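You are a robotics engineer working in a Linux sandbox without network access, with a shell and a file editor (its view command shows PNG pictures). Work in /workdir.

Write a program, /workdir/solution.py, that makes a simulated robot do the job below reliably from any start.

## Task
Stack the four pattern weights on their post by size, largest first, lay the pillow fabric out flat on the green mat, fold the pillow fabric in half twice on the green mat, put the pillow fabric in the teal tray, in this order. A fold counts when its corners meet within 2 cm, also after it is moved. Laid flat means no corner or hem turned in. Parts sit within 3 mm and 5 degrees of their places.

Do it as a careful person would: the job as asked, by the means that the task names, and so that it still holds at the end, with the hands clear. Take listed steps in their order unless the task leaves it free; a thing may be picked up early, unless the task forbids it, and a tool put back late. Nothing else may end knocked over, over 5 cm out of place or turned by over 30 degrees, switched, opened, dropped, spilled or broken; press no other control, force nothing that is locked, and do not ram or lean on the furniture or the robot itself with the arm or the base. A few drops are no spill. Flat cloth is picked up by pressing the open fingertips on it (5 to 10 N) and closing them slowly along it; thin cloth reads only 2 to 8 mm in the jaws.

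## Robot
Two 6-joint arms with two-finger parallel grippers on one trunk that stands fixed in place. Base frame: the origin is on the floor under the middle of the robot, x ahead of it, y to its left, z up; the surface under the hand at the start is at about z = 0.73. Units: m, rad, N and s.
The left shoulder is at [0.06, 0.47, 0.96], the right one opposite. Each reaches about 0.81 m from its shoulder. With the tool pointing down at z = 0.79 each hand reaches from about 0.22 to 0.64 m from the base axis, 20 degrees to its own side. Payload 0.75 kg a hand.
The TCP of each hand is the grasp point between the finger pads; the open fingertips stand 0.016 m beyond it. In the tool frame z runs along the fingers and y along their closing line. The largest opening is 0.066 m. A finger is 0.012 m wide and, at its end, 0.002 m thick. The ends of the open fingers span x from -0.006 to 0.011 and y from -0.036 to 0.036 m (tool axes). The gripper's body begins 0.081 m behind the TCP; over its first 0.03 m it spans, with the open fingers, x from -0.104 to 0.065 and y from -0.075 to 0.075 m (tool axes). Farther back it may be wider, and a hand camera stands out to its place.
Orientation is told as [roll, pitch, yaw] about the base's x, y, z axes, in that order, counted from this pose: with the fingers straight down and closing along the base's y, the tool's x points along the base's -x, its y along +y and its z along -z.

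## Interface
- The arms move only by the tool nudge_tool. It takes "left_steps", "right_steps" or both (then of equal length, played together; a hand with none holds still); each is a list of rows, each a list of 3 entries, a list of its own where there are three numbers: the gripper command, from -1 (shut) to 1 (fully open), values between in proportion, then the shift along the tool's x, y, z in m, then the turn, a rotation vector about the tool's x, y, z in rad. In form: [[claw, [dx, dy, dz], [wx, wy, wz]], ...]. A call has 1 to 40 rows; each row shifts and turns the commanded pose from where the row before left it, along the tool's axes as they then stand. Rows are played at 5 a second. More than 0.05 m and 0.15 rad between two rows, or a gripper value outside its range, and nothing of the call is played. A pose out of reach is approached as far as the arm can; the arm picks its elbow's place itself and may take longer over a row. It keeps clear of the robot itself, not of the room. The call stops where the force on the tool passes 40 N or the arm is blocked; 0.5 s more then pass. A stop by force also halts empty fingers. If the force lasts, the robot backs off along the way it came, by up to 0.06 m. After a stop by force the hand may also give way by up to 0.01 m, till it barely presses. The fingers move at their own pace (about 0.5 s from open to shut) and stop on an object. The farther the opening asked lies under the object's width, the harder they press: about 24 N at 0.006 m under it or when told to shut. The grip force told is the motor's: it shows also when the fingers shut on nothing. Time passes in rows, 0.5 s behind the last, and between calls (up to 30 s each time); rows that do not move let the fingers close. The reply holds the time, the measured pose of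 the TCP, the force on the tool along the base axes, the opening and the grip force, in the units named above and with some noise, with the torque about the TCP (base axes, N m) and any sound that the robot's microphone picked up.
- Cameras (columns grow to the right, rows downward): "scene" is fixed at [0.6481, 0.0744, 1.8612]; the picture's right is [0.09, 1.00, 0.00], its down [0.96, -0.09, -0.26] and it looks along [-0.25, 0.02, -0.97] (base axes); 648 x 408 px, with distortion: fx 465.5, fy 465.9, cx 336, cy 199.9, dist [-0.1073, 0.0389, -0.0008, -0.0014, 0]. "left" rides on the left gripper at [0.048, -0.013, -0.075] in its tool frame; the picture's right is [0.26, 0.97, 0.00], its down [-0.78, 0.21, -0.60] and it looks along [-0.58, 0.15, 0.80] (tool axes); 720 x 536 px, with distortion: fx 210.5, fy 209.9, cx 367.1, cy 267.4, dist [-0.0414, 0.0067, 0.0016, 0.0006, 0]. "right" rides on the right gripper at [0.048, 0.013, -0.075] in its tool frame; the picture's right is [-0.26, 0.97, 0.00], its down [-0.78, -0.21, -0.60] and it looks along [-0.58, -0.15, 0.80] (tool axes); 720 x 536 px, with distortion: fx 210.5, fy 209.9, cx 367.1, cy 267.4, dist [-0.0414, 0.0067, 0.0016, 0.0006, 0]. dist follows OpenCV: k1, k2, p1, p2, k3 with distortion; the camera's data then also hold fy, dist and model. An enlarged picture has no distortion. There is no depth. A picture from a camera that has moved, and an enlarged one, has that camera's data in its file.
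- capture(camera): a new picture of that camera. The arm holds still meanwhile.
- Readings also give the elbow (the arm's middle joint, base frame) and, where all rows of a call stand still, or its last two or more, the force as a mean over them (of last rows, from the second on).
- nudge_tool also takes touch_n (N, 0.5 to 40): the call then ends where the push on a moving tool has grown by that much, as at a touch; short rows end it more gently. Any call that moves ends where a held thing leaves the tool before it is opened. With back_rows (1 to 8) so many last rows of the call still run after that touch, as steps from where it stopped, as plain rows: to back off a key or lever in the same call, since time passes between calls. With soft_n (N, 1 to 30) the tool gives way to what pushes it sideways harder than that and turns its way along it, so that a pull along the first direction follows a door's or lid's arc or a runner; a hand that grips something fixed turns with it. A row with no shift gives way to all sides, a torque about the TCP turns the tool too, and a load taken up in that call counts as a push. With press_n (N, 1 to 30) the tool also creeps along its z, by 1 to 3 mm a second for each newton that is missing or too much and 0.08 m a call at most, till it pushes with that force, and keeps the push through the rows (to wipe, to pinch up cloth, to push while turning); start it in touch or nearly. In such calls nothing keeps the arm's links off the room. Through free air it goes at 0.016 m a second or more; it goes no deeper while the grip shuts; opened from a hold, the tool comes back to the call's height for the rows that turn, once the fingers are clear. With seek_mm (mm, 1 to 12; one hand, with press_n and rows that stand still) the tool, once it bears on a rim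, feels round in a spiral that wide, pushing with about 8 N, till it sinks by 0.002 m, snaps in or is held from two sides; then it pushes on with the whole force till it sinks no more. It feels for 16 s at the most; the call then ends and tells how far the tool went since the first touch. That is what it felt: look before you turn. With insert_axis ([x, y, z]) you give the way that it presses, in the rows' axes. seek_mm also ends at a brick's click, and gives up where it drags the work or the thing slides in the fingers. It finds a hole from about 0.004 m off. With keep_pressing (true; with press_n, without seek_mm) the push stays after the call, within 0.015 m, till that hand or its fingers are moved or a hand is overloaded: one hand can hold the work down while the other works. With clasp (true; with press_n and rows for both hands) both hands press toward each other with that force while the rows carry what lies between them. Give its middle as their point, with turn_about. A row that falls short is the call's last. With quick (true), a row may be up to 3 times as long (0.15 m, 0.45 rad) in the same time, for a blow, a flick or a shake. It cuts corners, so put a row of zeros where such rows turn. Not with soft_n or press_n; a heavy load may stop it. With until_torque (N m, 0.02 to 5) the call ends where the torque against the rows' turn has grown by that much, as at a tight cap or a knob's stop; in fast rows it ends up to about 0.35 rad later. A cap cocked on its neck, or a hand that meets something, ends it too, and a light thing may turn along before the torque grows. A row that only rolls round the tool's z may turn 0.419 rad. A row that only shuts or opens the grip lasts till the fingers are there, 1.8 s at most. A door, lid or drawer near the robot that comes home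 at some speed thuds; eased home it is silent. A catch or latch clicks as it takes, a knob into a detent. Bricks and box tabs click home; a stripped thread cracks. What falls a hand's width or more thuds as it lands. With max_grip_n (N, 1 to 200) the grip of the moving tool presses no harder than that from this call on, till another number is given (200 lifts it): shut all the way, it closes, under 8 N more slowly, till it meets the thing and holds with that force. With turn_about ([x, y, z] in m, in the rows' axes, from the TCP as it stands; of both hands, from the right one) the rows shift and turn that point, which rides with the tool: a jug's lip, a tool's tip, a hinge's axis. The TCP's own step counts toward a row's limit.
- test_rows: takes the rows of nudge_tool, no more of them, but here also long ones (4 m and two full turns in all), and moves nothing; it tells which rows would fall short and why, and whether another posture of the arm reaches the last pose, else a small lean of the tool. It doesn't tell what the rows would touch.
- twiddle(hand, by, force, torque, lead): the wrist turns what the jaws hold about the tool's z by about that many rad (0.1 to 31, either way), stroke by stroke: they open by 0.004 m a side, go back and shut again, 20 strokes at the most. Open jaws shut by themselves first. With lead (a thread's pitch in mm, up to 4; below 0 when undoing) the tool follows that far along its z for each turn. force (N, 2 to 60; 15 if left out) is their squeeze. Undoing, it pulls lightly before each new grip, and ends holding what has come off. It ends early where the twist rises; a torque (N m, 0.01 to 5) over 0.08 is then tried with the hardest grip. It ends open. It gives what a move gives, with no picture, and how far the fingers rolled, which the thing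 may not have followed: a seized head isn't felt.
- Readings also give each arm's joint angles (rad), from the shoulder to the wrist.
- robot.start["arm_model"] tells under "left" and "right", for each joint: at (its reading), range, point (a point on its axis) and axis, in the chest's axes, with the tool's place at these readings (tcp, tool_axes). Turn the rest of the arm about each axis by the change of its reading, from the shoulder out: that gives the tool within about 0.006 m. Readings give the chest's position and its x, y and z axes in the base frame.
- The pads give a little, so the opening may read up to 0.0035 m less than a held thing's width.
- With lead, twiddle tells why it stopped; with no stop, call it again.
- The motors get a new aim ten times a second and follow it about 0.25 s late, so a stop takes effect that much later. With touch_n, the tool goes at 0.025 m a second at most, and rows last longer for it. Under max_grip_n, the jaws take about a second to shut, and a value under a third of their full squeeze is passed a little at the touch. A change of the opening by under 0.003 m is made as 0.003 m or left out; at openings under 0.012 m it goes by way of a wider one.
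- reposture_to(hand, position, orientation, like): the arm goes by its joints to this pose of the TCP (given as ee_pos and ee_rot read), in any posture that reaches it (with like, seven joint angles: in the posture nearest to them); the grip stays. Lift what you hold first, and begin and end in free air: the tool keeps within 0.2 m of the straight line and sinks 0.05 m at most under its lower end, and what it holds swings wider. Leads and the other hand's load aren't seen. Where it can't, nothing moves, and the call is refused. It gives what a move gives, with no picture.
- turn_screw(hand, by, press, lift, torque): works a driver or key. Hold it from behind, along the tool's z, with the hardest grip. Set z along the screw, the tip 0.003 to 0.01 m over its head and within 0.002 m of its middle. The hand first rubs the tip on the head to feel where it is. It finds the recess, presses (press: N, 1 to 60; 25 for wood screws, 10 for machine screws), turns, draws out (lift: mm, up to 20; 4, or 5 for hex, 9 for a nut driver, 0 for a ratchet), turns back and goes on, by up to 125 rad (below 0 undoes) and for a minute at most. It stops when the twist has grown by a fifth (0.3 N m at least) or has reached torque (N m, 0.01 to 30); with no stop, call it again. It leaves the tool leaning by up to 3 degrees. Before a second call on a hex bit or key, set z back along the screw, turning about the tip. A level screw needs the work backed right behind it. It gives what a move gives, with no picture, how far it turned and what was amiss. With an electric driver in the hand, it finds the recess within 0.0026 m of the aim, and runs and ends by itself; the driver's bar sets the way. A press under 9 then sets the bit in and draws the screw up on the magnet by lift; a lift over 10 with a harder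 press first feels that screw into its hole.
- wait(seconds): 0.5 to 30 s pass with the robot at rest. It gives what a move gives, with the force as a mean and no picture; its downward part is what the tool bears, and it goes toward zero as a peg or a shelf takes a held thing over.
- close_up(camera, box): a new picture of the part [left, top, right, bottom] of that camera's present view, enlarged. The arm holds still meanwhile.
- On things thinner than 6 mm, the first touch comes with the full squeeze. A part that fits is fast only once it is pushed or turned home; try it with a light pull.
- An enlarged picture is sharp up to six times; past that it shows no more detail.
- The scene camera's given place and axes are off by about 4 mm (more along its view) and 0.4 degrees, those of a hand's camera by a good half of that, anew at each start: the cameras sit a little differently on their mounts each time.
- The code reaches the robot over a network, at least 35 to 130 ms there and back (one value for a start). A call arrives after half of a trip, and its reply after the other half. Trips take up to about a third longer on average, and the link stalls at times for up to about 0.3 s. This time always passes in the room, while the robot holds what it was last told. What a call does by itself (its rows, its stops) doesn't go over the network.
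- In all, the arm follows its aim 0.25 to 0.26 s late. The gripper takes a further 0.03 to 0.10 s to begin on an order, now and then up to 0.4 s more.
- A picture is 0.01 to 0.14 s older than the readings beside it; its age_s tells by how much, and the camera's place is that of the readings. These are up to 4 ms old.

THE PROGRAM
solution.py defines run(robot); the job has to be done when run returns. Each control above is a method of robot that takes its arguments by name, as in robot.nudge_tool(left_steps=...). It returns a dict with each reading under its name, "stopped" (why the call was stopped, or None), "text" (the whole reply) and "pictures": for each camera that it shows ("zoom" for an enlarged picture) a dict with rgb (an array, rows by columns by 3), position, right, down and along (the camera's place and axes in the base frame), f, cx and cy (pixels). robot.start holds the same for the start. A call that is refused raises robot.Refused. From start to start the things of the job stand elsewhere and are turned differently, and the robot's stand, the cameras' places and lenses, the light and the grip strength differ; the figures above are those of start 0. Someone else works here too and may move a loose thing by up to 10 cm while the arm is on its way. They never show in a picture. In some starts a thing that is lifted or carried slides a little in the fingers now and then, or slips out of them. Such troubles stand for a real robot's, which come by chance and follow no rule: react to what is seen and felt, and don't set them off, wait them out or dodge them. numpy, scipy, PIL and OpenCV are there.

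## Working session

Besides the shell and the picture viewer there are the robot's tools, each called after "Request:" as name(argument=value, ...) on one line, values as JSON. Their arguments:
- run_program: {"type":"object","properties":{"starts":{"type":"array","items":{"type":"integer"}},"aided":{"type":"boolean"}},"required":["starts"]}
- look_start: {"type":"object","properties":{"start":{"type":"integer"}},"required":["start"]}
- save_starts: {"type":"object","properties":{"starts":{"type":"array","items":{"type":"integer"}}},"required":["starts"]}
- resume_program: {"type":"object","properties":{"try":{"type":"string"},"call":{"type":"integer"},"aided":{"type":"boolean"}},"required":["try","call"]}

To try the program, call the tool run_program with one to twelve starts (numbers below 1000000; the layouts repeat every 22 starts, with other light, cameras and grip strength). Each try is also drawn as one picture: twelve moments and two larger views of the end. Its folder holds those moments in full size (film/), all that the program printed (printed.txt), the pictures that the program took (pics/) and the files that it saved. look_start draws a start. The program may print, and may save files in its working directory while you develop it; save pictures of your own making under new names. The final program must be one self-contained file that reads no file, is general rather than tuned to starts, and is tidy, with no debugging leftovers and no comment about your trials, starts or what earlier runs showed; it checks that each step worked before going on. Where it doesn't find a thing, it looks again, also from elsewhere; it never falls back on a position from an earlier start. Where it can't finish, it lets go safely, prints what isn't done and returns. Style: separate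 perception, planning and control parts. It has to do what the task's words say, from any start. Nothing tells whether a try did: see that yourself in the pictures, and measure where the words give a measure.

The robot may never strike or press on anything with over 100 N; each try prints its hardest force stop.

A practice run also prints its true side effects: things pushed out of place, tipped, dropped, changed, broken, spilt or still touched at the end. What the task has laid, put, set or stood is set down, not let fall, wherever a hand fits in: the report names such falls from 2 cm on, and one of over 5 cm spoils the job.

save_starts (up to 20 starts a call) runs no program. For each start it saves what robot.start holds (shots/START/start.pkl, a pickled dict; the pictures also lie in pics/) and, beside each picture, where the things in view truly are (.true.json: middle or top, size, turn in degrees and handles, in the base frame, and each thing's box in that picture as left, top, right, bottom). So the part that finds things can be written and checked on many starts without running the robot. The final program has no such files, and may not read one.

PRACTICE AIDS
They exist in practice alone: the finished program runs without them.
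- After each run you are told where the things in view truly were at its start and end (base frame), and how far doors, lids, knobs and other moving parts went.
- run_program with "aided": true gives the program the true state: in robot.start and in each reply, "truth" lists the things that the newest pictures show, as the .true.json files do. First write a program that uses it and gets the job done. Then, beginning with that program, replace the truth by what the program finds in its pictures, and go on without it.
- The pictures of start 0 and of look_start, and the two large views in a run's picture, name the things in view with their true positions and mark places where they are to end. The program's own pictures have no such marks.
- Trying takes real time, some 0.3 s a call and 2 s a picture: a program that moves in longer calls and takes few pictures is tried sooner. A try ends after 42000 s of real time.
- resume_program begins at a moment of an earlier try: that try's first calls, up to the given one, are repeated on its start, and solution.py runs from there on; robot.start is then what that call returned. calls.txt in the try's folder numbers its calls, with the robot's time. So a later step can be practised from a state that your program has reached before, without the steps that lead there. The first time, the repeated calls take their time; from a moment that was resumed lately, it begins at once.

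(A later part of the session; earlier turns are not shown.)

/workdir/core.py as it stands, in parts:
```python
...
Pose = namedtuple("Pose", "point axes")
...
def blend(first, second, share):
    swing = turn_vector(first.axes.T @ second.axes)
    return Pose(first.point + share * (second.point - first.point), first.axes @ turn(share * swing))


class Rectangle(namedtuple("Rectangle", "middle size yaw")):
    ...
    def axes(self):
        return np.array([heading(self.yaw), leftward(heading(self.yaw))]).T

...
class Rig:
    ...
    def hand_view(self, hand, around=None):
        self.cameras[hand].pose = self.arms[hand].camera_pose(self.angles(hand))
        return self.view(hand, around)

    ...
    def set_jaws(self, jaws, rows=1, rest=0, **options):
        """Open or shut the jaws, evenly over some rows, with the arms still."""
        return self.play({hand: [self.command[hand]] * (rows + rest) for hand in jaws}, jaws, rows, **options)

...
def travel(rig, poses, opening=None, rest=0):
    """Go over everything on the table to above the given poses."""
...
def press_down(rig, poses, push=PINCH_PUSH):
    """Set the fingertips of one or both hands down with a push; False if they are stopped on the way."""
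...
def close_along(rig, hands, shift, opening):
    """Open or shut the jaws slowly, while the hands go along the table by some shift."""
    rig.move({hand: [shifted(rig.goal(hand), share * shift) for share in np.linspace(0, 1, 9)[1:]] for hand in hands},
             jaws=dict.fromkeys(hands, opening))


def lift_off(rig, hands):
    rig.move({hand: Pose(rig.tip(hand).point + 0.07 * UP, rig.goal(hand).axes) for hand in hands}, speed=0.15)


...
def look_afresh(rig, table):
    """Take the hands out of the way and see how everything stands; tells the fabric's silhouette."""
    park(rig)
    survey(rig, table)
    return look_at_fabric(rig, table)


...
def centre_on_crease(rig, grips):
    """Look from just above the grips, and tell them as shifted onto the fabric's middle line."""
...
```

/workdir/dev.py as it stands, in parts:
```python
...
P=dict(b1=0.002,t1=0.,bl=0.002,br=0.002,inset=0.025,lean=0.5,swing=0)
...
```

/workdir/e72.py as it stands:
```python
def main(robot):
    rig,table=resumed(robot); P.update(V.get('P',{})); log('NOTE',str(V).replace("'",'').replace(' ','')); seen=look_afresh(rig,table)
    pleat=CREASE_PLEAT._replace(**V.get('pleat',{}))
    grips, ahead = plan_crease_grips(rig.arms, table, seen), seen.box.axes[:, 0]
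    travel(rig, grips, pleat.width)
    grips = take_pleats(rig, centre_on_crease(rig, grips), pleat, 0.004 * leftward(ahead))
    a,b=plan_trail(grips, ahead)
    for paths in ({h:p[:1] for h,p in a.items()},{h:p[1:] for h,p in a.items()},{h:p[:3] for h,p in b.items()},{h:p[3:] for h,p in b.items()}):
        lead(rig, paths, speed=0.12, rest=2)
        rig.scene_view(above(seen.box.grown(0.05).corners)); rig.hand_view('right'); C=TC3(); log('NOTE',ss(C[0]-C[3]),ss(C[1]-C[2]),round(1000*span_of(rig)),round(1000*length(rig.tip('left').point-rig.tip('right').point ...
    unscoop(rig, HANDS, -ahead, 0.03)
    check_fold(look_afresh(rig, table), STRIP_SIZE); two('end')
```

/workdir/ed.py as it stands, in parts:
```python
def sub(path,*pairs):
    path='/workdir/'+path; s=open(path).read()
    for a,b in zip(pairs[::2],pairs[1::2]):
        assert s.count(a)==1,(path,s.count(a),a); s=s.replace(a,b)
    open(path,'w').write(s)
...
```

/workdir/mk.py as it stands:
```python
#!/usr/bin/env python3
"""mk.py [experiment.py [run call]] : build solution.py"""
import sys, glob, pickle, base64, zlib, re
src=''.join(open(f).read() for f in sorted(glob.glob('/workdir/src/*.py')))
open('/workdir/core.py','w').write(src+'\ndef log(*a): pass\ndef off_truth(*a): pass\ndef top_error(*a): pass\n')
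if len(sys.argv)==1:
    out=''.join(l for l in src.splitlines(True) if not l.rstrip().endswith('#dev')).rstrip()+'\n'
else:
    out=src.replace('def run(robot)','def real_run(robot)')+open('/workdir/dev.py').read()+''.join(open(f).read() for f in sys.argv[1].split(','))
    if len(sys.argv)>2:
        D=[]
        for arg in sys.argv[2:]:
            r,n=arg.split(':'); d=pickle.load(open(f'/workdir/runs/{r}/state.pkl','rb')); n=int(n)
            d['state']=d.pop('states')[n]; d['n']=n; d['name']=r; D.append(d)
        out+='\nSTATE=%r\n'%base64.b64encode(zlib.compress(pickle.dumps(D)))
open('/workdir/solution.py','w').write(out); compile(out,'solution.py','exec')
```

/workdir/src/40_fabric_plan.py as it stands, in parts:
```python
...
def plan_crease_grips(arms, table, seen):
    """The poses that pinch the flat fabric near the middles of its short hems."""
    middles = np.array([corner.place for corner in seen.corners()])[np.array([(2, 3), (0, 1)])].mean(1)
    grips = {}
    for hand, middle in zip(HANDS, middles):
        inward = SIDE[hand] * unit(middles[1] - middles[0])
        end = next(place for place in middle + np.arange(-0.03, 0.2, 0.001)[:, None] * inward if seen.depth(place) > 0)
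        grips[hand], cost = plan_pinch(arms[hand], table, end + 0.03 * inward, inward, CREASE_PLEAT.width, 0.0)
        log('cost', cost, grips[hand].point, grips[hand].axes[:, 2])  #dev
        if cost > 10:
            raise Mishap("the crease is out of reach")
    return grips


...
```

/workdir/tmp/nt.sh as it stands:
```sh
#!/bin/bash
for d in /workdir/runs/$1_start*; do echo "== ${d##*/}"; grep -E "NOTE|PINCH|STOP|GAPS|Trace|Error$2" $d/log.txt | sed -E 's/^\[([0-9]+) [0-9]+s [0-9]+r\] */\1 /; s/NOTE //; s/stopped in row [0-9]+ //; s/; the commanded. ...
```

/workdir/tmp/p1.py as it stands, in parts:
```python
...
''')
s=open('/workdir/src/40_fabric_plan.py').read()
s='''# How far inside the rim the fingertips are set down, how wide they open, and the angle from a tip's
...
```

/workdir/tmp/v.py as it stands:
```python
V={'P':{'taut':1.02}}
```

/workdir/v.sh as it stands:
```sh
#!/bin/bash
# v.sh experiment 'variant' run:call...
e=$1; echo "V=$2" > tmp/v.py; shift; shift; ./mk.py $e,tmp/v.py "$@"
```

Request:
resume_program(try="133_start23", call=105, aided=true)

```text
start 23: the program ran to its end; ended at 186 s after 33 calls; force stops 0; side effects: none; picture: runs/137_start23/film.png
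truly, at the start (base frame, m): weight post middle [0.565, -0.33, 0.772], turned -36.0 degrees; large pattern weight middle [0.406, -0.416, 0.744], turned -94.0 degrees; medium pattern weight middle [0.318, -0.342, 0.744], turned -94.0 degrees; small pattern weight middle [0.331, -0.428, 0.744], turned -92.0 degrees; tiny pattern weight middle [0.412, -0.34, 0.744], turned -94.0 degrees; pillow fabric middle [0.647, 0.384, 0.753], its own corners [[0.762, 0.43, 0.745], [0.605, 0.505, 0.739], [0.523, 0.352, 0.739], [0.706, 0.266, 0.747]], 28% lying open; green mat top [0.475, -0.025, 0.73], turned 90.0 degrees; fabric tray top [0.37, 0.328, 0.734], turned -85.0 degrees; teal tray middle [0.37, 0.328, 0.75], turned -85.0 degrees; pattern weight tray middle [0.362, -0.383, 0.736], turned -94.0 degrees
truly, at the end (base frame, m): weight post middle [0.565, -0.33, 0.772], turned -36.0 degrees; large pattern weight middle [0.406, -0.416, 0.744], turned -94.0 degrees; medium pattern weight middle [0.318, -0.342, 0.744], turned -94.0 degrees; small pattern weight middle [0.331, -0.428, 0.744], turned -92.0 degrees; tiny pattern weight middle [0.412, -0.34, 0.744], turned -94.0 degrees; pillow fabric middle [0.406, -0.042, 0.732], its own corners [[0.512, -0.252, 0.731], [0.438, 0.178, 0.731], [0.44, 0.188, 0.731], [0.516, -0.243, 0.731]], 53% lying open; green mat top [0.475, -0.025, 0.73], turned 90.0 degrees; fabric tray top [0.37, 0.328, 0.734], turned -85.0 degrees; teal tray middle [0.37, 0.328, 0.75], turned -85.0 degrees; pattern weight tray middle [0.362, -0.383, 0.736], turned -94.0 degrees
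```

```bash
cd /workdir && bash tmp/nt.sh 134; R=0.3 python3 tmp/hv.py 134 5 23:112-200
```

```text
== 134_start*
grep: /workdir/runs/134_start*/log.txt: No such file or directory
Traceback (most recent call last):
  File "/workdir/tmp/hv.py", line 6, in <module>
    *rr,s,ns=a.split(':'); sys.argv[1]=(rr or [sys.argv[1]])[0]; r=glob.glob(f'/workdir/runs/{sys.argv[1]}_start{s}')+glob.glob(f'/workdir/runs/{sys.argv[1]}_start{s}_*'); r=os.path.basename(r[0]); K=state(r)['keep']; V=views(r)
                                                                                                                                                                                               ~^^^
IndexError: list index out of range
```

View /workdir/tmp/a.png

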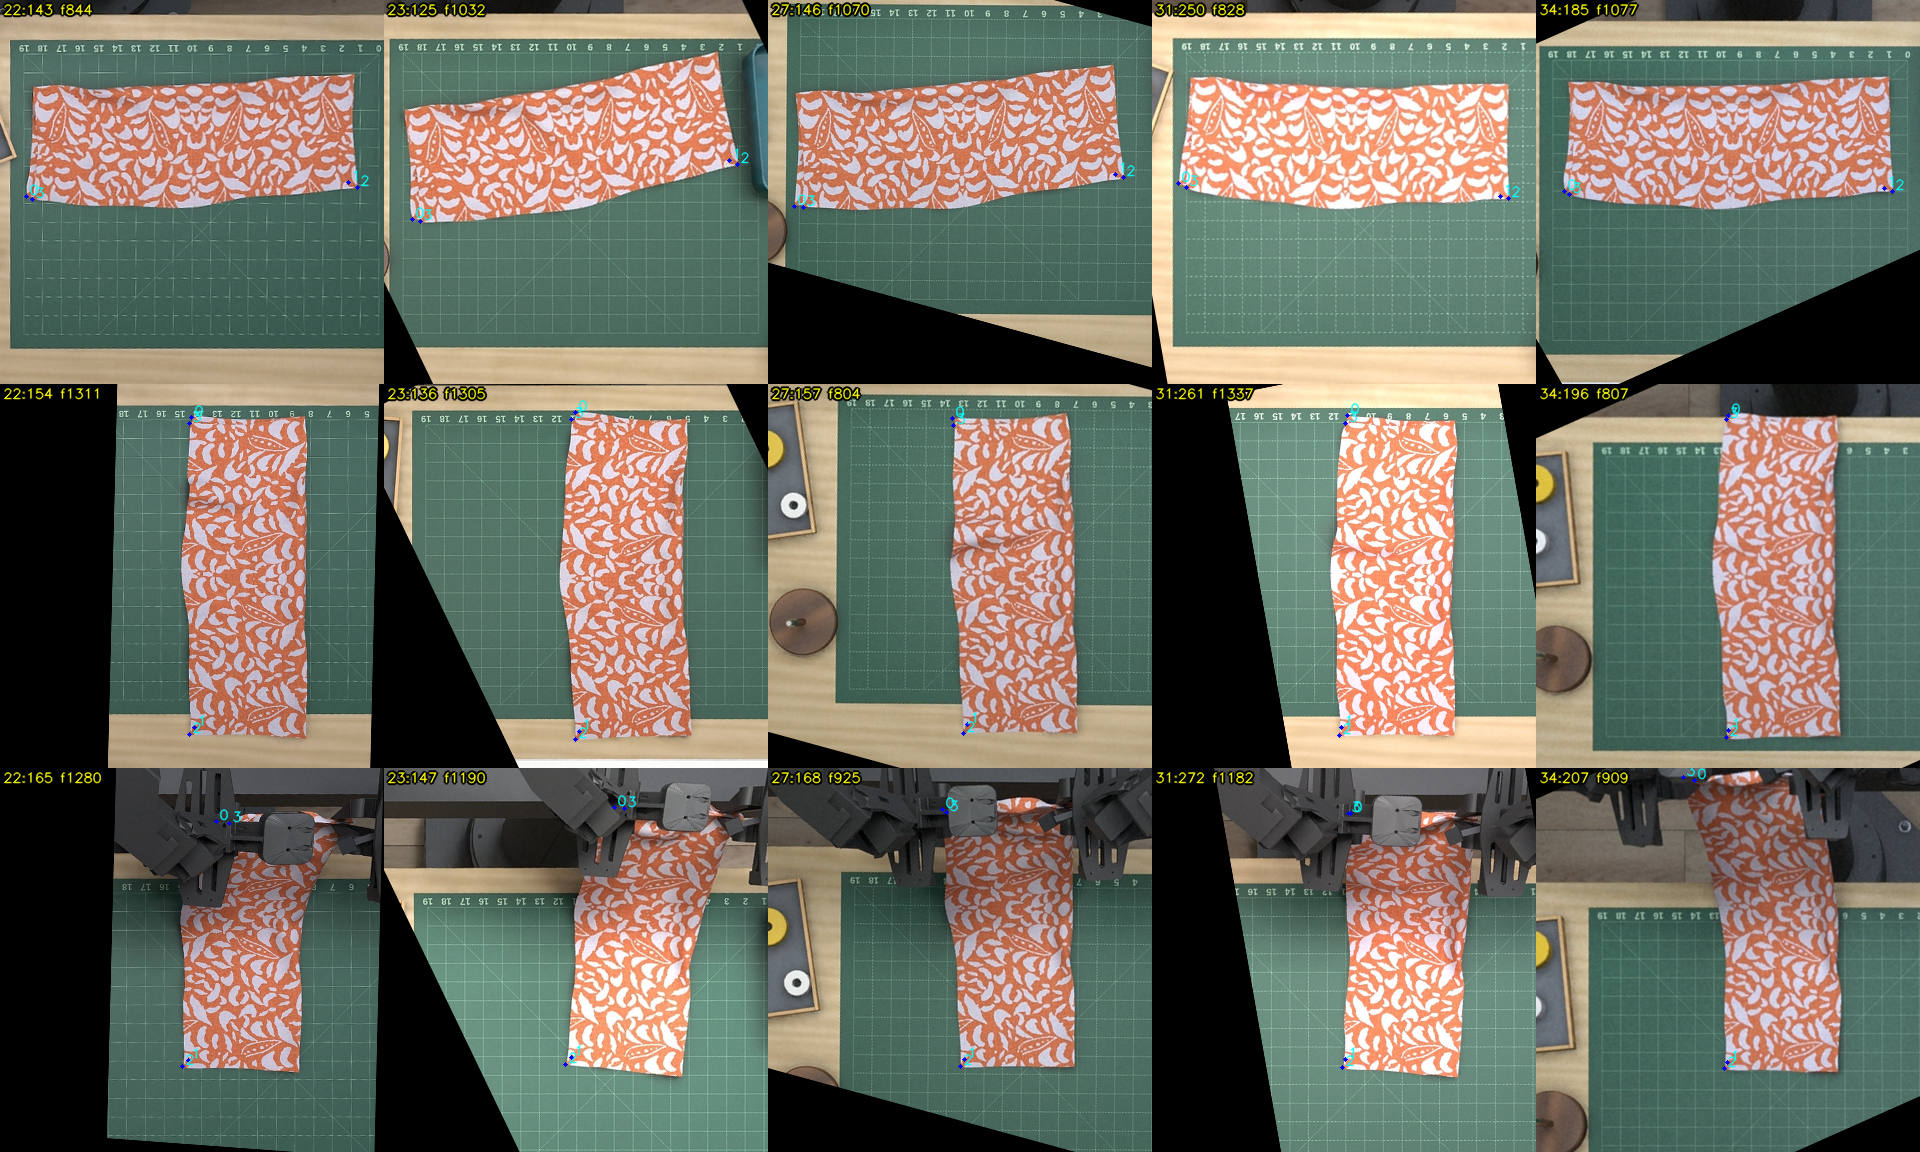

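```bash
cd /workdir && cat > tmp/L <<'E'
#!/bin/bash
ls /workdir/runs | sort | tail -1 | cut -c1-3
E
chmod +x tmp/L; bash tmp/nt.sh $(tmp/L); R=0.3 python3 tmp/hv.py $(tmp/L) 5 23:114-200
```

```text
== 137_start23
107 {P:{taut:1.02}}|114 axis 0.85 0 -0.04|115 axis 0.75 2 -0.04|118 Pl0.0021|119 Pr0.0021|123 [-19,-6,4] [-5,-17,-1] 381 381 0.0021 0.0021|126 [-30,-3,-1] [-14,-18,-4] 381 381 0.0021 0.0021|129 [-7,-12,0] [-8,-10,0] 381 380 0.0021 0.0021|132 [-4,-10,0] [-3,-10,0] 381 382 0.0021 0.0021|138 FOLD[74,-430,0][76,-431,0]|138 size [16,15] 1.048|138 end 0-3[-4,-9,0]1-2[-2,-10,0]|
```

View /workdir/tmp/a.png

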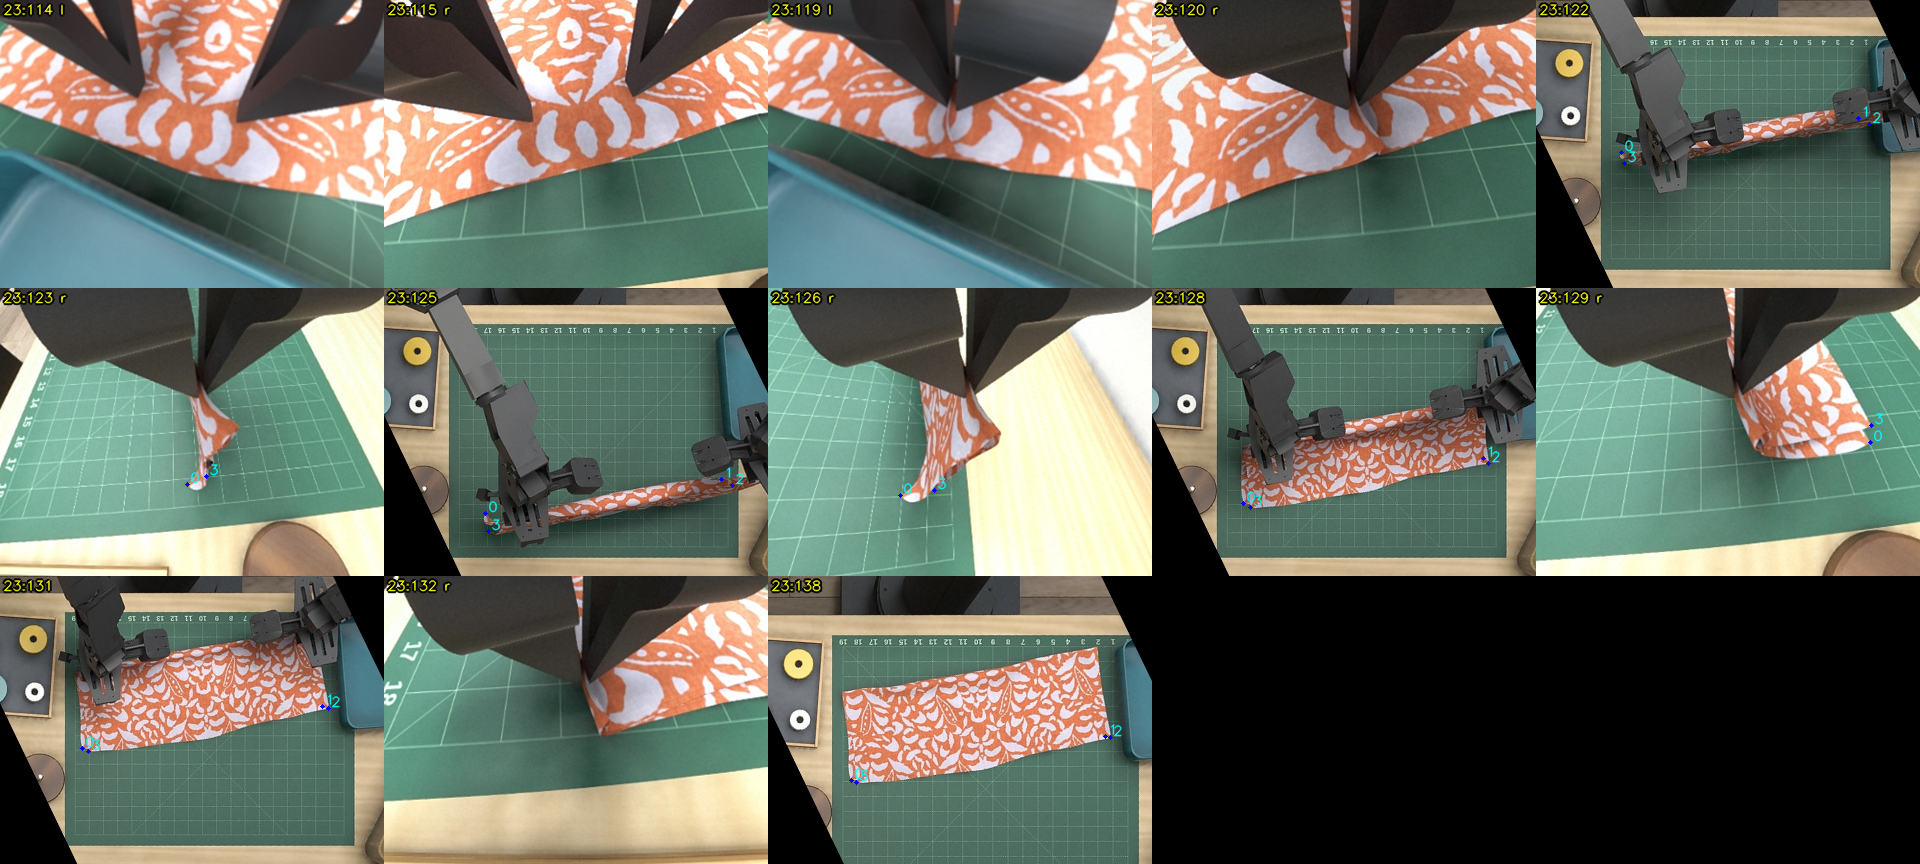

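```bash
cd /workdir && python3 - <<'E'
from ed import *
sub('src/40_fabric_plan.py',"end + 0.03 * inward, inward","end + P.get('inset', 0.03) * inward, inward")
sub('e72.py','''    travel(rig, grips, pleat.width)
''','''    for share in V.get('pre',[]):
        h='left' if share>=0.5 else 'right'
        g={h:Pose(blend(grips['right'],grips['left'],share).point,grips[h].axes)}
        travel(rig,g,pleat.width); g=centre_on_crease(rig,g); press_down(rig,g,7); close_along(rig,g,np.zeros(2),0.0); rig.set_jaws({h:0.0},rest=V.get('dwell',5)); close_along(rig,g,np.zeros(2),0.02); lift_off(rig,g); seen=look_afresh(rig,table)
    if V.get('pre'): grips, ahead = plan_crease_grips(rig.arms, table, seen), seen.box.axes[:, 0]
    travel(rig, grips, pleat.width)
''',"rig.hand_view('right'); ","")
E
./v.sh e72.py "{'P':{'taut':1.02,'inset':0.085}}" 133_start23:105
```

```text
(no output)
```

Request:
resume_program(try="133_start23", call=105, aided=true)

```text
start 23: the program ran to its end; ended at 186 s after 29 calls; force stops 0; side effects: none; picture: runs/138_start23/film.png
truly, at the start (base frame, m): weight post middle [0.565, -0.33, 0.772], turned -36.0 degrees; large pattern weight middle [0.406, -0.416, 0.744], turned -94.0 degrees; medium pattern weight middle [0.318, -0.342, 0.744], turned -94.0 degrees; small pattern weight middle [0.331, -0.428, 0.744], turned -92.0 degrees; tiny pattern weight middle [0.412, -0.34, 0.744], turned -94.0 degrees; pillow fabric middle [0.647, 0.384, 0.753], its own corners [[0.762, 0.43, 0.745], [0.605, 0.505, 0.739], [0.523, 0.352, 0.739], [0.706, 0.266, 0.747]], 28% lying open; green mat top [0.475, -0.025, 0.73], turned 90.0 degrees; fabric tray top [0.37, 0.328, 0.734], turned -85.0 degrees; teal tray middle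 [0.37, 0.328, 0.75], turned -85.0 degrees; pattern weight tray middle [0.362, -0.383, 0.736], turned -94.0 degrees
truly, at the end (base frame, m): weight post middle [0.565, -0.33, 0.772], turned -36.0 degrees; large pattern weight middle [0.406, -0.416, 0.744], turned -94.0 degrees; medium pattern weight middle [0.318, -0.342, 0.744], turned -94.0 degrees; small pattern weight middle [0.331, -0.428, 0.744], turned -92.0 degrees; tiny pattern weight middle [0.412, -0.34, 0.744], turned -94.0 degrees; pillow fabric middle [0.404, -0.041, 0.733], its own corners [[0.483, -0.221, 0.73], [0.431, 0.181, 0.731], [0.442, 0.183, 0.731], [0.512, -0.231, 0.742]], 50% lying open; green mat top [0.475, -0.025, 0.73], turned 90.0 degrees; fabric tray top [0.37, 0.328, 0.734], turned -85.0 degrees; teal tray middle [0.37, 0.328, 0.75], turned -85.0 degrees; pattern weight tray middle [0.362, -0.383, 0.736], turned -94.0 degrees
```

```bash
cd /workdir && bash tmp/nt.sh $(tmp/L); ./v.sh e72.py "{'P':{'taut':1.02},'pre':[0.5]}" 133_start23:105
```

```text
== 138_start23
107 {P:{taut:1.02,inset:0.085}}|114 axis 0.76 -2 0.0|115 axis 0.35 1 0.08|118 Pl0.0021|119 Pr0.0021|122 [-26,-21,3] [-23,-14,6] 269 270 0.0021 0.0021|124 [-39,-16,1] [-21,-21,3] 269 270 0.0021 0.0021|126 [-48,10,-1] [-19,-2,0] 269 271 0.0021 0.0021|128 [-29,10,-13] [-12,-1,0] 269 272 0.0021 0.0021|134 FOLD[52,-402,-1][70,-414,11]|134 size [11,5] 0.998|134 end 0-3[-29,10,-12]1-2[-11,-2,0]|
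```

Request:
resume_program(try="133_start23", call=105, aided=true)

```text
start 23: the program ran to its end; ended at 222 s after 44 calls; force stops 0; side effects: none; picture: runs/139_start23/film.png
truly, at the start (base frame, m): weight post middle [0.565, -0.33, 0.772], turned -36.0 degrees; large pattern weight middle [0.406, -0.416, 0.744], turned -94.0 degrees; medium pattern weight middle [0.318, -0.342, 0.744], turned -94.0 degrees; small pattern weight middle [0.331, -0.428, 0.744], turned -92.0 degrees; tiny pattern weight middle [0.412, -0.34, 0.744], turned -94.0 degrees; pillow fabric middle [0.647, 0.384, 0.753], its own corners [[0.762, 0.43, 0.745], [0.605, 0.505, 0.739], [0.523, 0.352, 0.739], [0.706, 0.266, 0.747]], 28% lying open; green mat top [0.475, -0.025, 0.73], turned 90.0 degrees; fabric tray top [0.37, 0.328, 0.734], turned -85.0 degrees; teal tray middle [0.37, 0.328, 0.75], turned -85.0 degrees; pattern weight tray middle [0.362, -0.383, 0.736], turned -94.0 degrees
truly, at the end (base frame, m): weight post middle [0.565, -0.33, 0.772], turned -36.0 degrees; large pattern weight middle [0.406, -0.416, 0.744], turned -94.0 degrees; medium pattern weight middle [0.318, -0.342, 0.744], turned -94.0 degrees; small pattern weight middle [0.331, -0.428, 0.744], turned -92.0 degrees; tiny pattern weight middle [0.412, -0.34, 0.744], turned -94.0 degrees; pillow fabric middle [0.409, -0.042, 0.732], its own corners [[0.51, -0.256, 0.731], [0.439, 0.177, 0.731], [0.439, 0.19, 0.731], [0.514, -0.243, 0.732]], 53% lying open; green mat top [0.475, -0.025, 0.73], turned 90.0 degrees; fabric tray top [0.37, 0.328, 0.734], turned -85.0 degrees; teal tray middle [0.37, 0.328, 0.75], turned -85.0 degrees; pattern weight tray middle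 [0.362, -0.383, 0.736], turned -94.0 degrees
```

```bash
cd /workdir && L=$(tmp/L); bash tmp/nt.sh $L; R=0.3 python3 tmp/hv.py $L 6 $((L-1)):23:119-200 $L:23:118-200
```

```text
== 139_start23
107 {P:{taut:1.02},pre:[0.5]}|114 axis 0.84 8 0.04|129 axis 0.83 0 0.04|130 axis 0.8 1 -0.04|133 Pl0.0021|134 Pr0.0021|137 [-14,-10,2] [-3,-18,-2] 376 378 0.0021 0.0021|139 [-18,-10,0] [-14,-20,-4] 376 376 0.0021 0.0021|141 [-4,-12,-1] [-6,-13,0] 376 378 0.0021 0.0021|143 [-4,-13,-1] [0,-14,0] 376 377 0.0021 0.0021|149 FOLD[71,-433,0][75,-433,1]|149 size [21,16] 1.047|149 end 0-3[-4,-13,-1]1-2[0,-13,0]|
```

View /workdir/tmp/a.png

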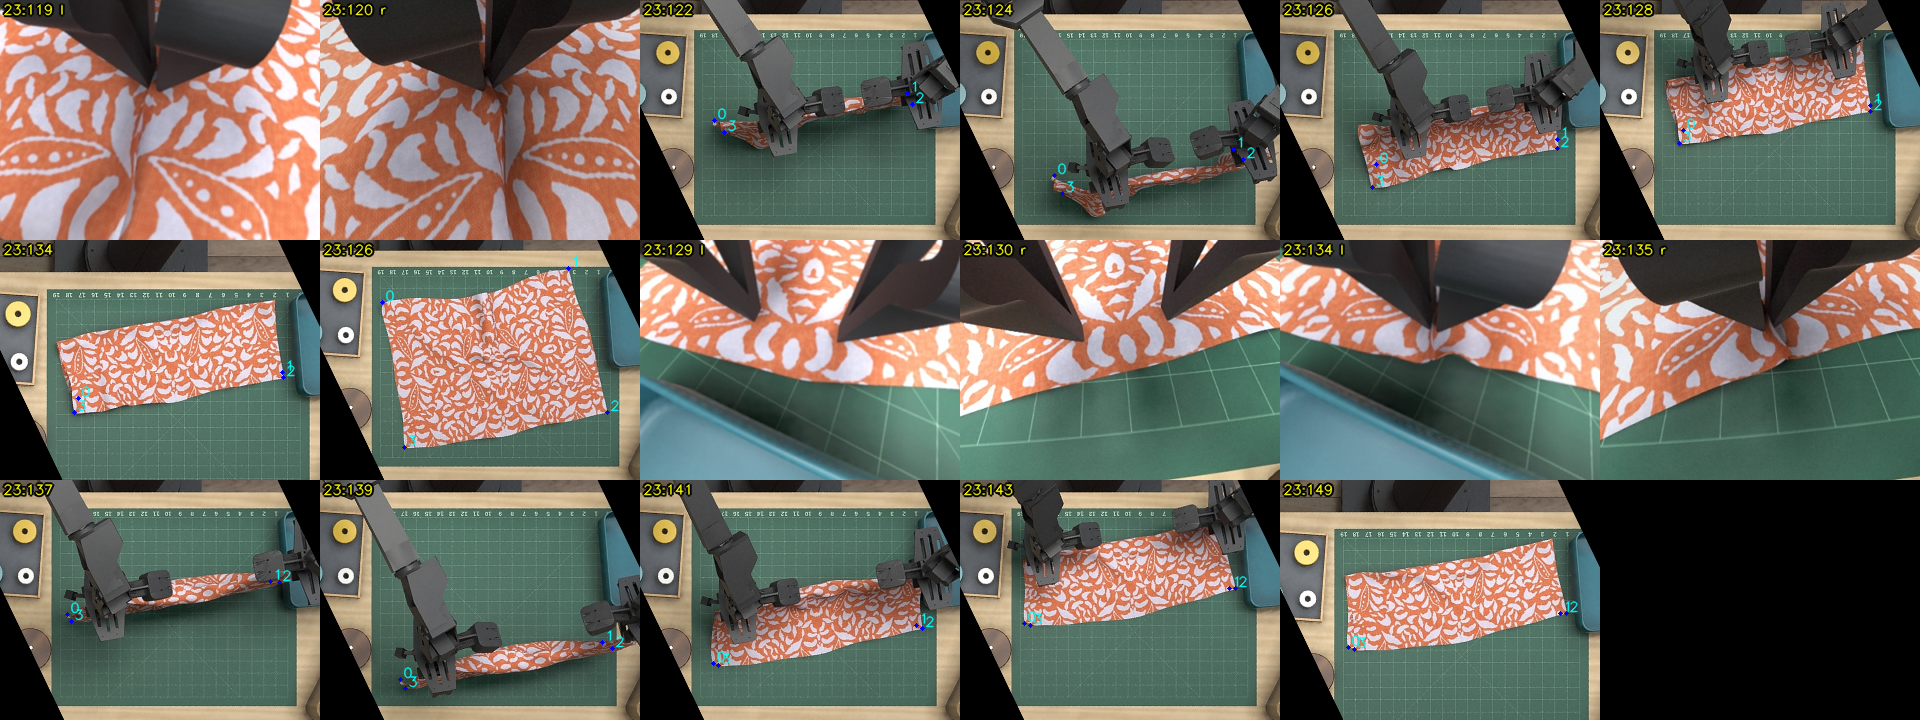

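```bash
cd /workdir && wc -l src/*.py && cat src/80_fold.py
```

```text
   149 src/00_head.py
   209 src/10_view.py
   123 src/15_things.py
   214 src/20_fabric_view.py
   140 src/30_arm.py
    70 src/35_reach.py
    26 src/38_weight_plan.py
   275 src/40_fabric_plan.py
   178 src/50_rig.py
   143 src/55_hands.py
    62 src/60_calib.py
   140 src/65_weights.py
   251 src/75_fabric.py
   147 src/80_fold.py
  2127 total
def centre_on_crease(rig, grips):
    """Look from just above the grips, and tell them as shifted onto the fabric's middle line."""
    rig.move({hand: raised(grip, 0.02) for hand, grip in grips.items()}, rest=1)
    centred = {}
    for hand, grip in grips.items():
        across = unit(grip.axes[:2, 1])
        centred[hand] = shifted(grip, across * (mirror_line(rig.hand_view(hand), grip.point, across) or 0.0))
    return centred


def take_pleats(rig, grips, pleat, aside, follow=np.zeros(2)):
    """Gather all layers in clean pleats, while the hands follow the closing fingers by some shift; tells the grips.

    Jaws that have not got one let it out, and try a little aside."""
    held, trying = {}, grips
    for way in (1, -2, 1.5, -1, 0):
        if not press_down(rig, trying, pleat.push):
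            raise Mishap("a hand was stopped on its way")
        close_along(rig, trying, follow, pleat.grip)
        held.update({hand: shifted(grip, follow) for hand, grip in trying.items()})
        rig.move({hand: raised(held[hand], 0.012) for hand in trying}, speed=0.05, rest=2)
        for h in trying: log('PINCHED', h, rig.opening(h)); rig.hand_view(h)  #dev
        trying = {hand: grip for hand, grip in trying.items() if not pleat.thickness[0] < rig.opening(hand) < pleat.thickness[1]}
        if not trying:
            return held
        press_down(rig, {hand: held[hand] for hand in trying})
        close_along(rig, trying, -follow, pleat.width)
        rig.move({hand: raised(grip, 0.03) for hand, grip in trying.items()}, speed=0.1)
        trying = {hand: shifted(grip, way * aside) for hand, grip in trying.items()}
    raise Mishap("the jaws get no clean hold of all layers")


def check_fold(seen, size):
    cg('FOLD'); log('NOTE size', ss(1000 * (np.sort(seen.box.size) - size)), round(seen.area / size.prod(), 3))  #dev
    if np.abs(np.sort(seen.box.size) - size).max() > 0.04:
        raise Mishap("the fabric's corners do not meet")
    return seen


def fold_lengthwise(rig, table, seen):
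    """Lift the flat fabric by its middle line, so that its halves hang together, and trail it down as a strip."""
    grips, ahead = plan_crease_grips(rig.arms, table, seen), seen.box.axes[:, 0]
    if not travel(rig, grips, CREASE_PLEAT.width):
        raise Mishap("a hand was stopped on its way")
    grips = take_pleats(rig, centre_on_crease(rig, grips), CREASE_PLEAT, 0.004 * leftward(ahead))
    for paths in plan_trail(grips, ahead):
        lead(rig, paths, speed=0.12, rest=2)
    unscoop(rig, HANDS, -ahead, 0.03)
    return check_fold(look_afresh(rig, table), STRIP_SIZE)


def turn_strip(rig, table, seen):
    """Turn the strip so that the end at which its lower layer stands out is the near one: that layer
    will go round the outside of the next fold. Tells the silhouette, and on which side it then is open."""
    side = lower_layers_end(rig.scene_view(above(seen.box.grown(-0.03).corners)), seen)
    swivel(rig, plan_strip_turn(rig.arms, table, seen.box, side), STROKING_JAWS)
    two(side)  #dev
    return check_fold(look_afresh(rig, table), STRIP_SIZE), side


def fold_crosswise(rig, table, seen, side):
    """Take the strip's near end, draw the strip within reach by it, and lay it on the far end."""
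    grips, ahead = plan_end_grips(seen, side)
    if not travel(rig, grips, END_PLEAT.width):
        raise Mishap("a hand was stopped on its way")
    relate()  #dev
    grips = take_pleats(rig, grips, END_PLEAT, -0.002 * ahead, END_PLEAT.width / 2 * ahead)
    middle = (grips["left"].point + grips["right"].point)[:2] / 2
    back = max(0.225, table.mat.corners[:, 0].min() - 0.075) - middle[0]
    lead(rig, plan_end_carry(rig.arms, table, grips, middle, ahead, [(0.0, 0.03, 0.3), (back, 0.19, 0.3)]), speed=0.1, rest=2)
    middle, ahead = plan_end_place(look_at_fabric(rig, table), grips, side)

    def lay(stations, **options):
        lead(rig, plan_end_carry(rig.arms, table, grips, middle, ahead, stations), **options)
        shot(rig, side)  #dev

    log('NOTE end', ss(1000 * middle))  #dev
    lay([(-0.21, 0.17, 0.3), (-0.125, 0.14, 0.3), (-0.056, 0.06, 0.3), (-0.048, 0.024, 0.3)], speed=0.08, rest=1)
    # The rear fingers draw back to let the end spring open; it falls forward as the front ones leave.
    lay([(-0.071, 0.032, 0.3)], speed=0.014, jaws=dict.fromkeys(HANDS, 0.05), rest=1)
    lay([(-0.053, 0.04, 0.3), (-0.023, 0.08, 0.3)], speed=0.05)
    if P.get('nopress'): return check_fold(look_afresh(rig, table), PACKET_SIZE)  #dev
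    return press_end(rig, table, check_fold(look_afresh(rig, table), PACKET_SIZE), side)


def press_end(rig, table, seen, hand):
    """Tip the packet's uppermost end forward and press it flat: the grip has left a kink in it."""
    strokes = plan_end_presses(seen, hand)
    travel(rig, {hand: strokes[0][0]}, STROKING_JAWS)
    for *approach, end in strokes:
        rig.move({hand: approach}, speed=0.08)
        press_down(rig, {hand: end}, 10.0)
        rig.move({hand: raised(end, 0.035)}, speed=0.1)
    return check_fold(look_afresh(rig, table), PACKET_SIZE)


def turn_packet(rig, table, seen):
    swivel(rig, {"left": plan_packet_turn(rig.arms["left"], table, seen.box)}, FULL_OPENING)
    return check_fold(look_afresh(rig, table), PACKET_SIZE)


def put_in_tray(rig, table, seen):
    """Take the packet by its closed end and draw it over the tray's wall, so that its layers stay lying on each other."""
    grips = {"left": plan_scoop(rig.arms["left"], table, seen)}
    travel(rig, grips, PACKET_PLEAT.width)
    take_pleats(rig, grips, PACKET_PLEAT, -0.004 * seen.box.axes[:, 1], PACKET_PLEAT.width / 2 * seen.box.axes[:, 1])
    survey(rig, table)
    tray = table.vessels["teal tray"].outline
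    lead(rig, {"left": plan_tray_entry(tray)}, speed=0.08, rest=1)
    unscoop(rig, ["left"], tray.axes[:, 1], 0.04)
    seen = check_fold(look_afresh(rig, table), PACKET_SIZE)
    log('NOTE in', round(1000 * table.vessels["teal tray"].outline.depth(seen.rim).min()))  #dev
    if table.vessels["teal tray"].outline.depth(seen.rim).min() < -0.01:
        raise Mishap("the packet hangs over the tray's wall")


def put_fabric_away(rig, table, to_do):
    """Spread the fabric, fold it and put it in the tray; after a mishap it is taken up afresh."""
    tried = []
    for _ in range(FABRIC_ROUNDS):
        try:
            to_do[:] = STEPS[1:]
            seen = spread_out(rig, table, tried)
            log('NOTE FLAT', round(Spy.t), true_slant()); draw(rig)  #dev
            to_do.pop(0)
            seen = fold_crosswise(rig, table, *turn_strip(rig, table, fold_lengthwise(rig, table, seen)))
            to_do.pop(0)
            put_in_tray(rig, table, turn_packet(rig, table, seen))
            if Spy.t < KEEP.get('again', 0): continue  #dev
            return to_do.pop(0)
        except Mishap as mishap:
            log('NOTE MISHAP', mishap)  #dev
            trouble = str(mishap)
            set_down(rig, table)
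    raise StepFailed(trouble)


def run(robot):
    rig, to_do = Rig(robot), list(STEPS)
    try:
        table = Table(calibrate(rig))
        park(rig)
        survey(rig, table)
        stack_weights(rig, table)
        put_fabric_away(rig, table, to_do)
    except StepFailed as trouble:
        print(f"Stopped, as {trouble}. Not done: {'; '.join(to_do)}.")
```

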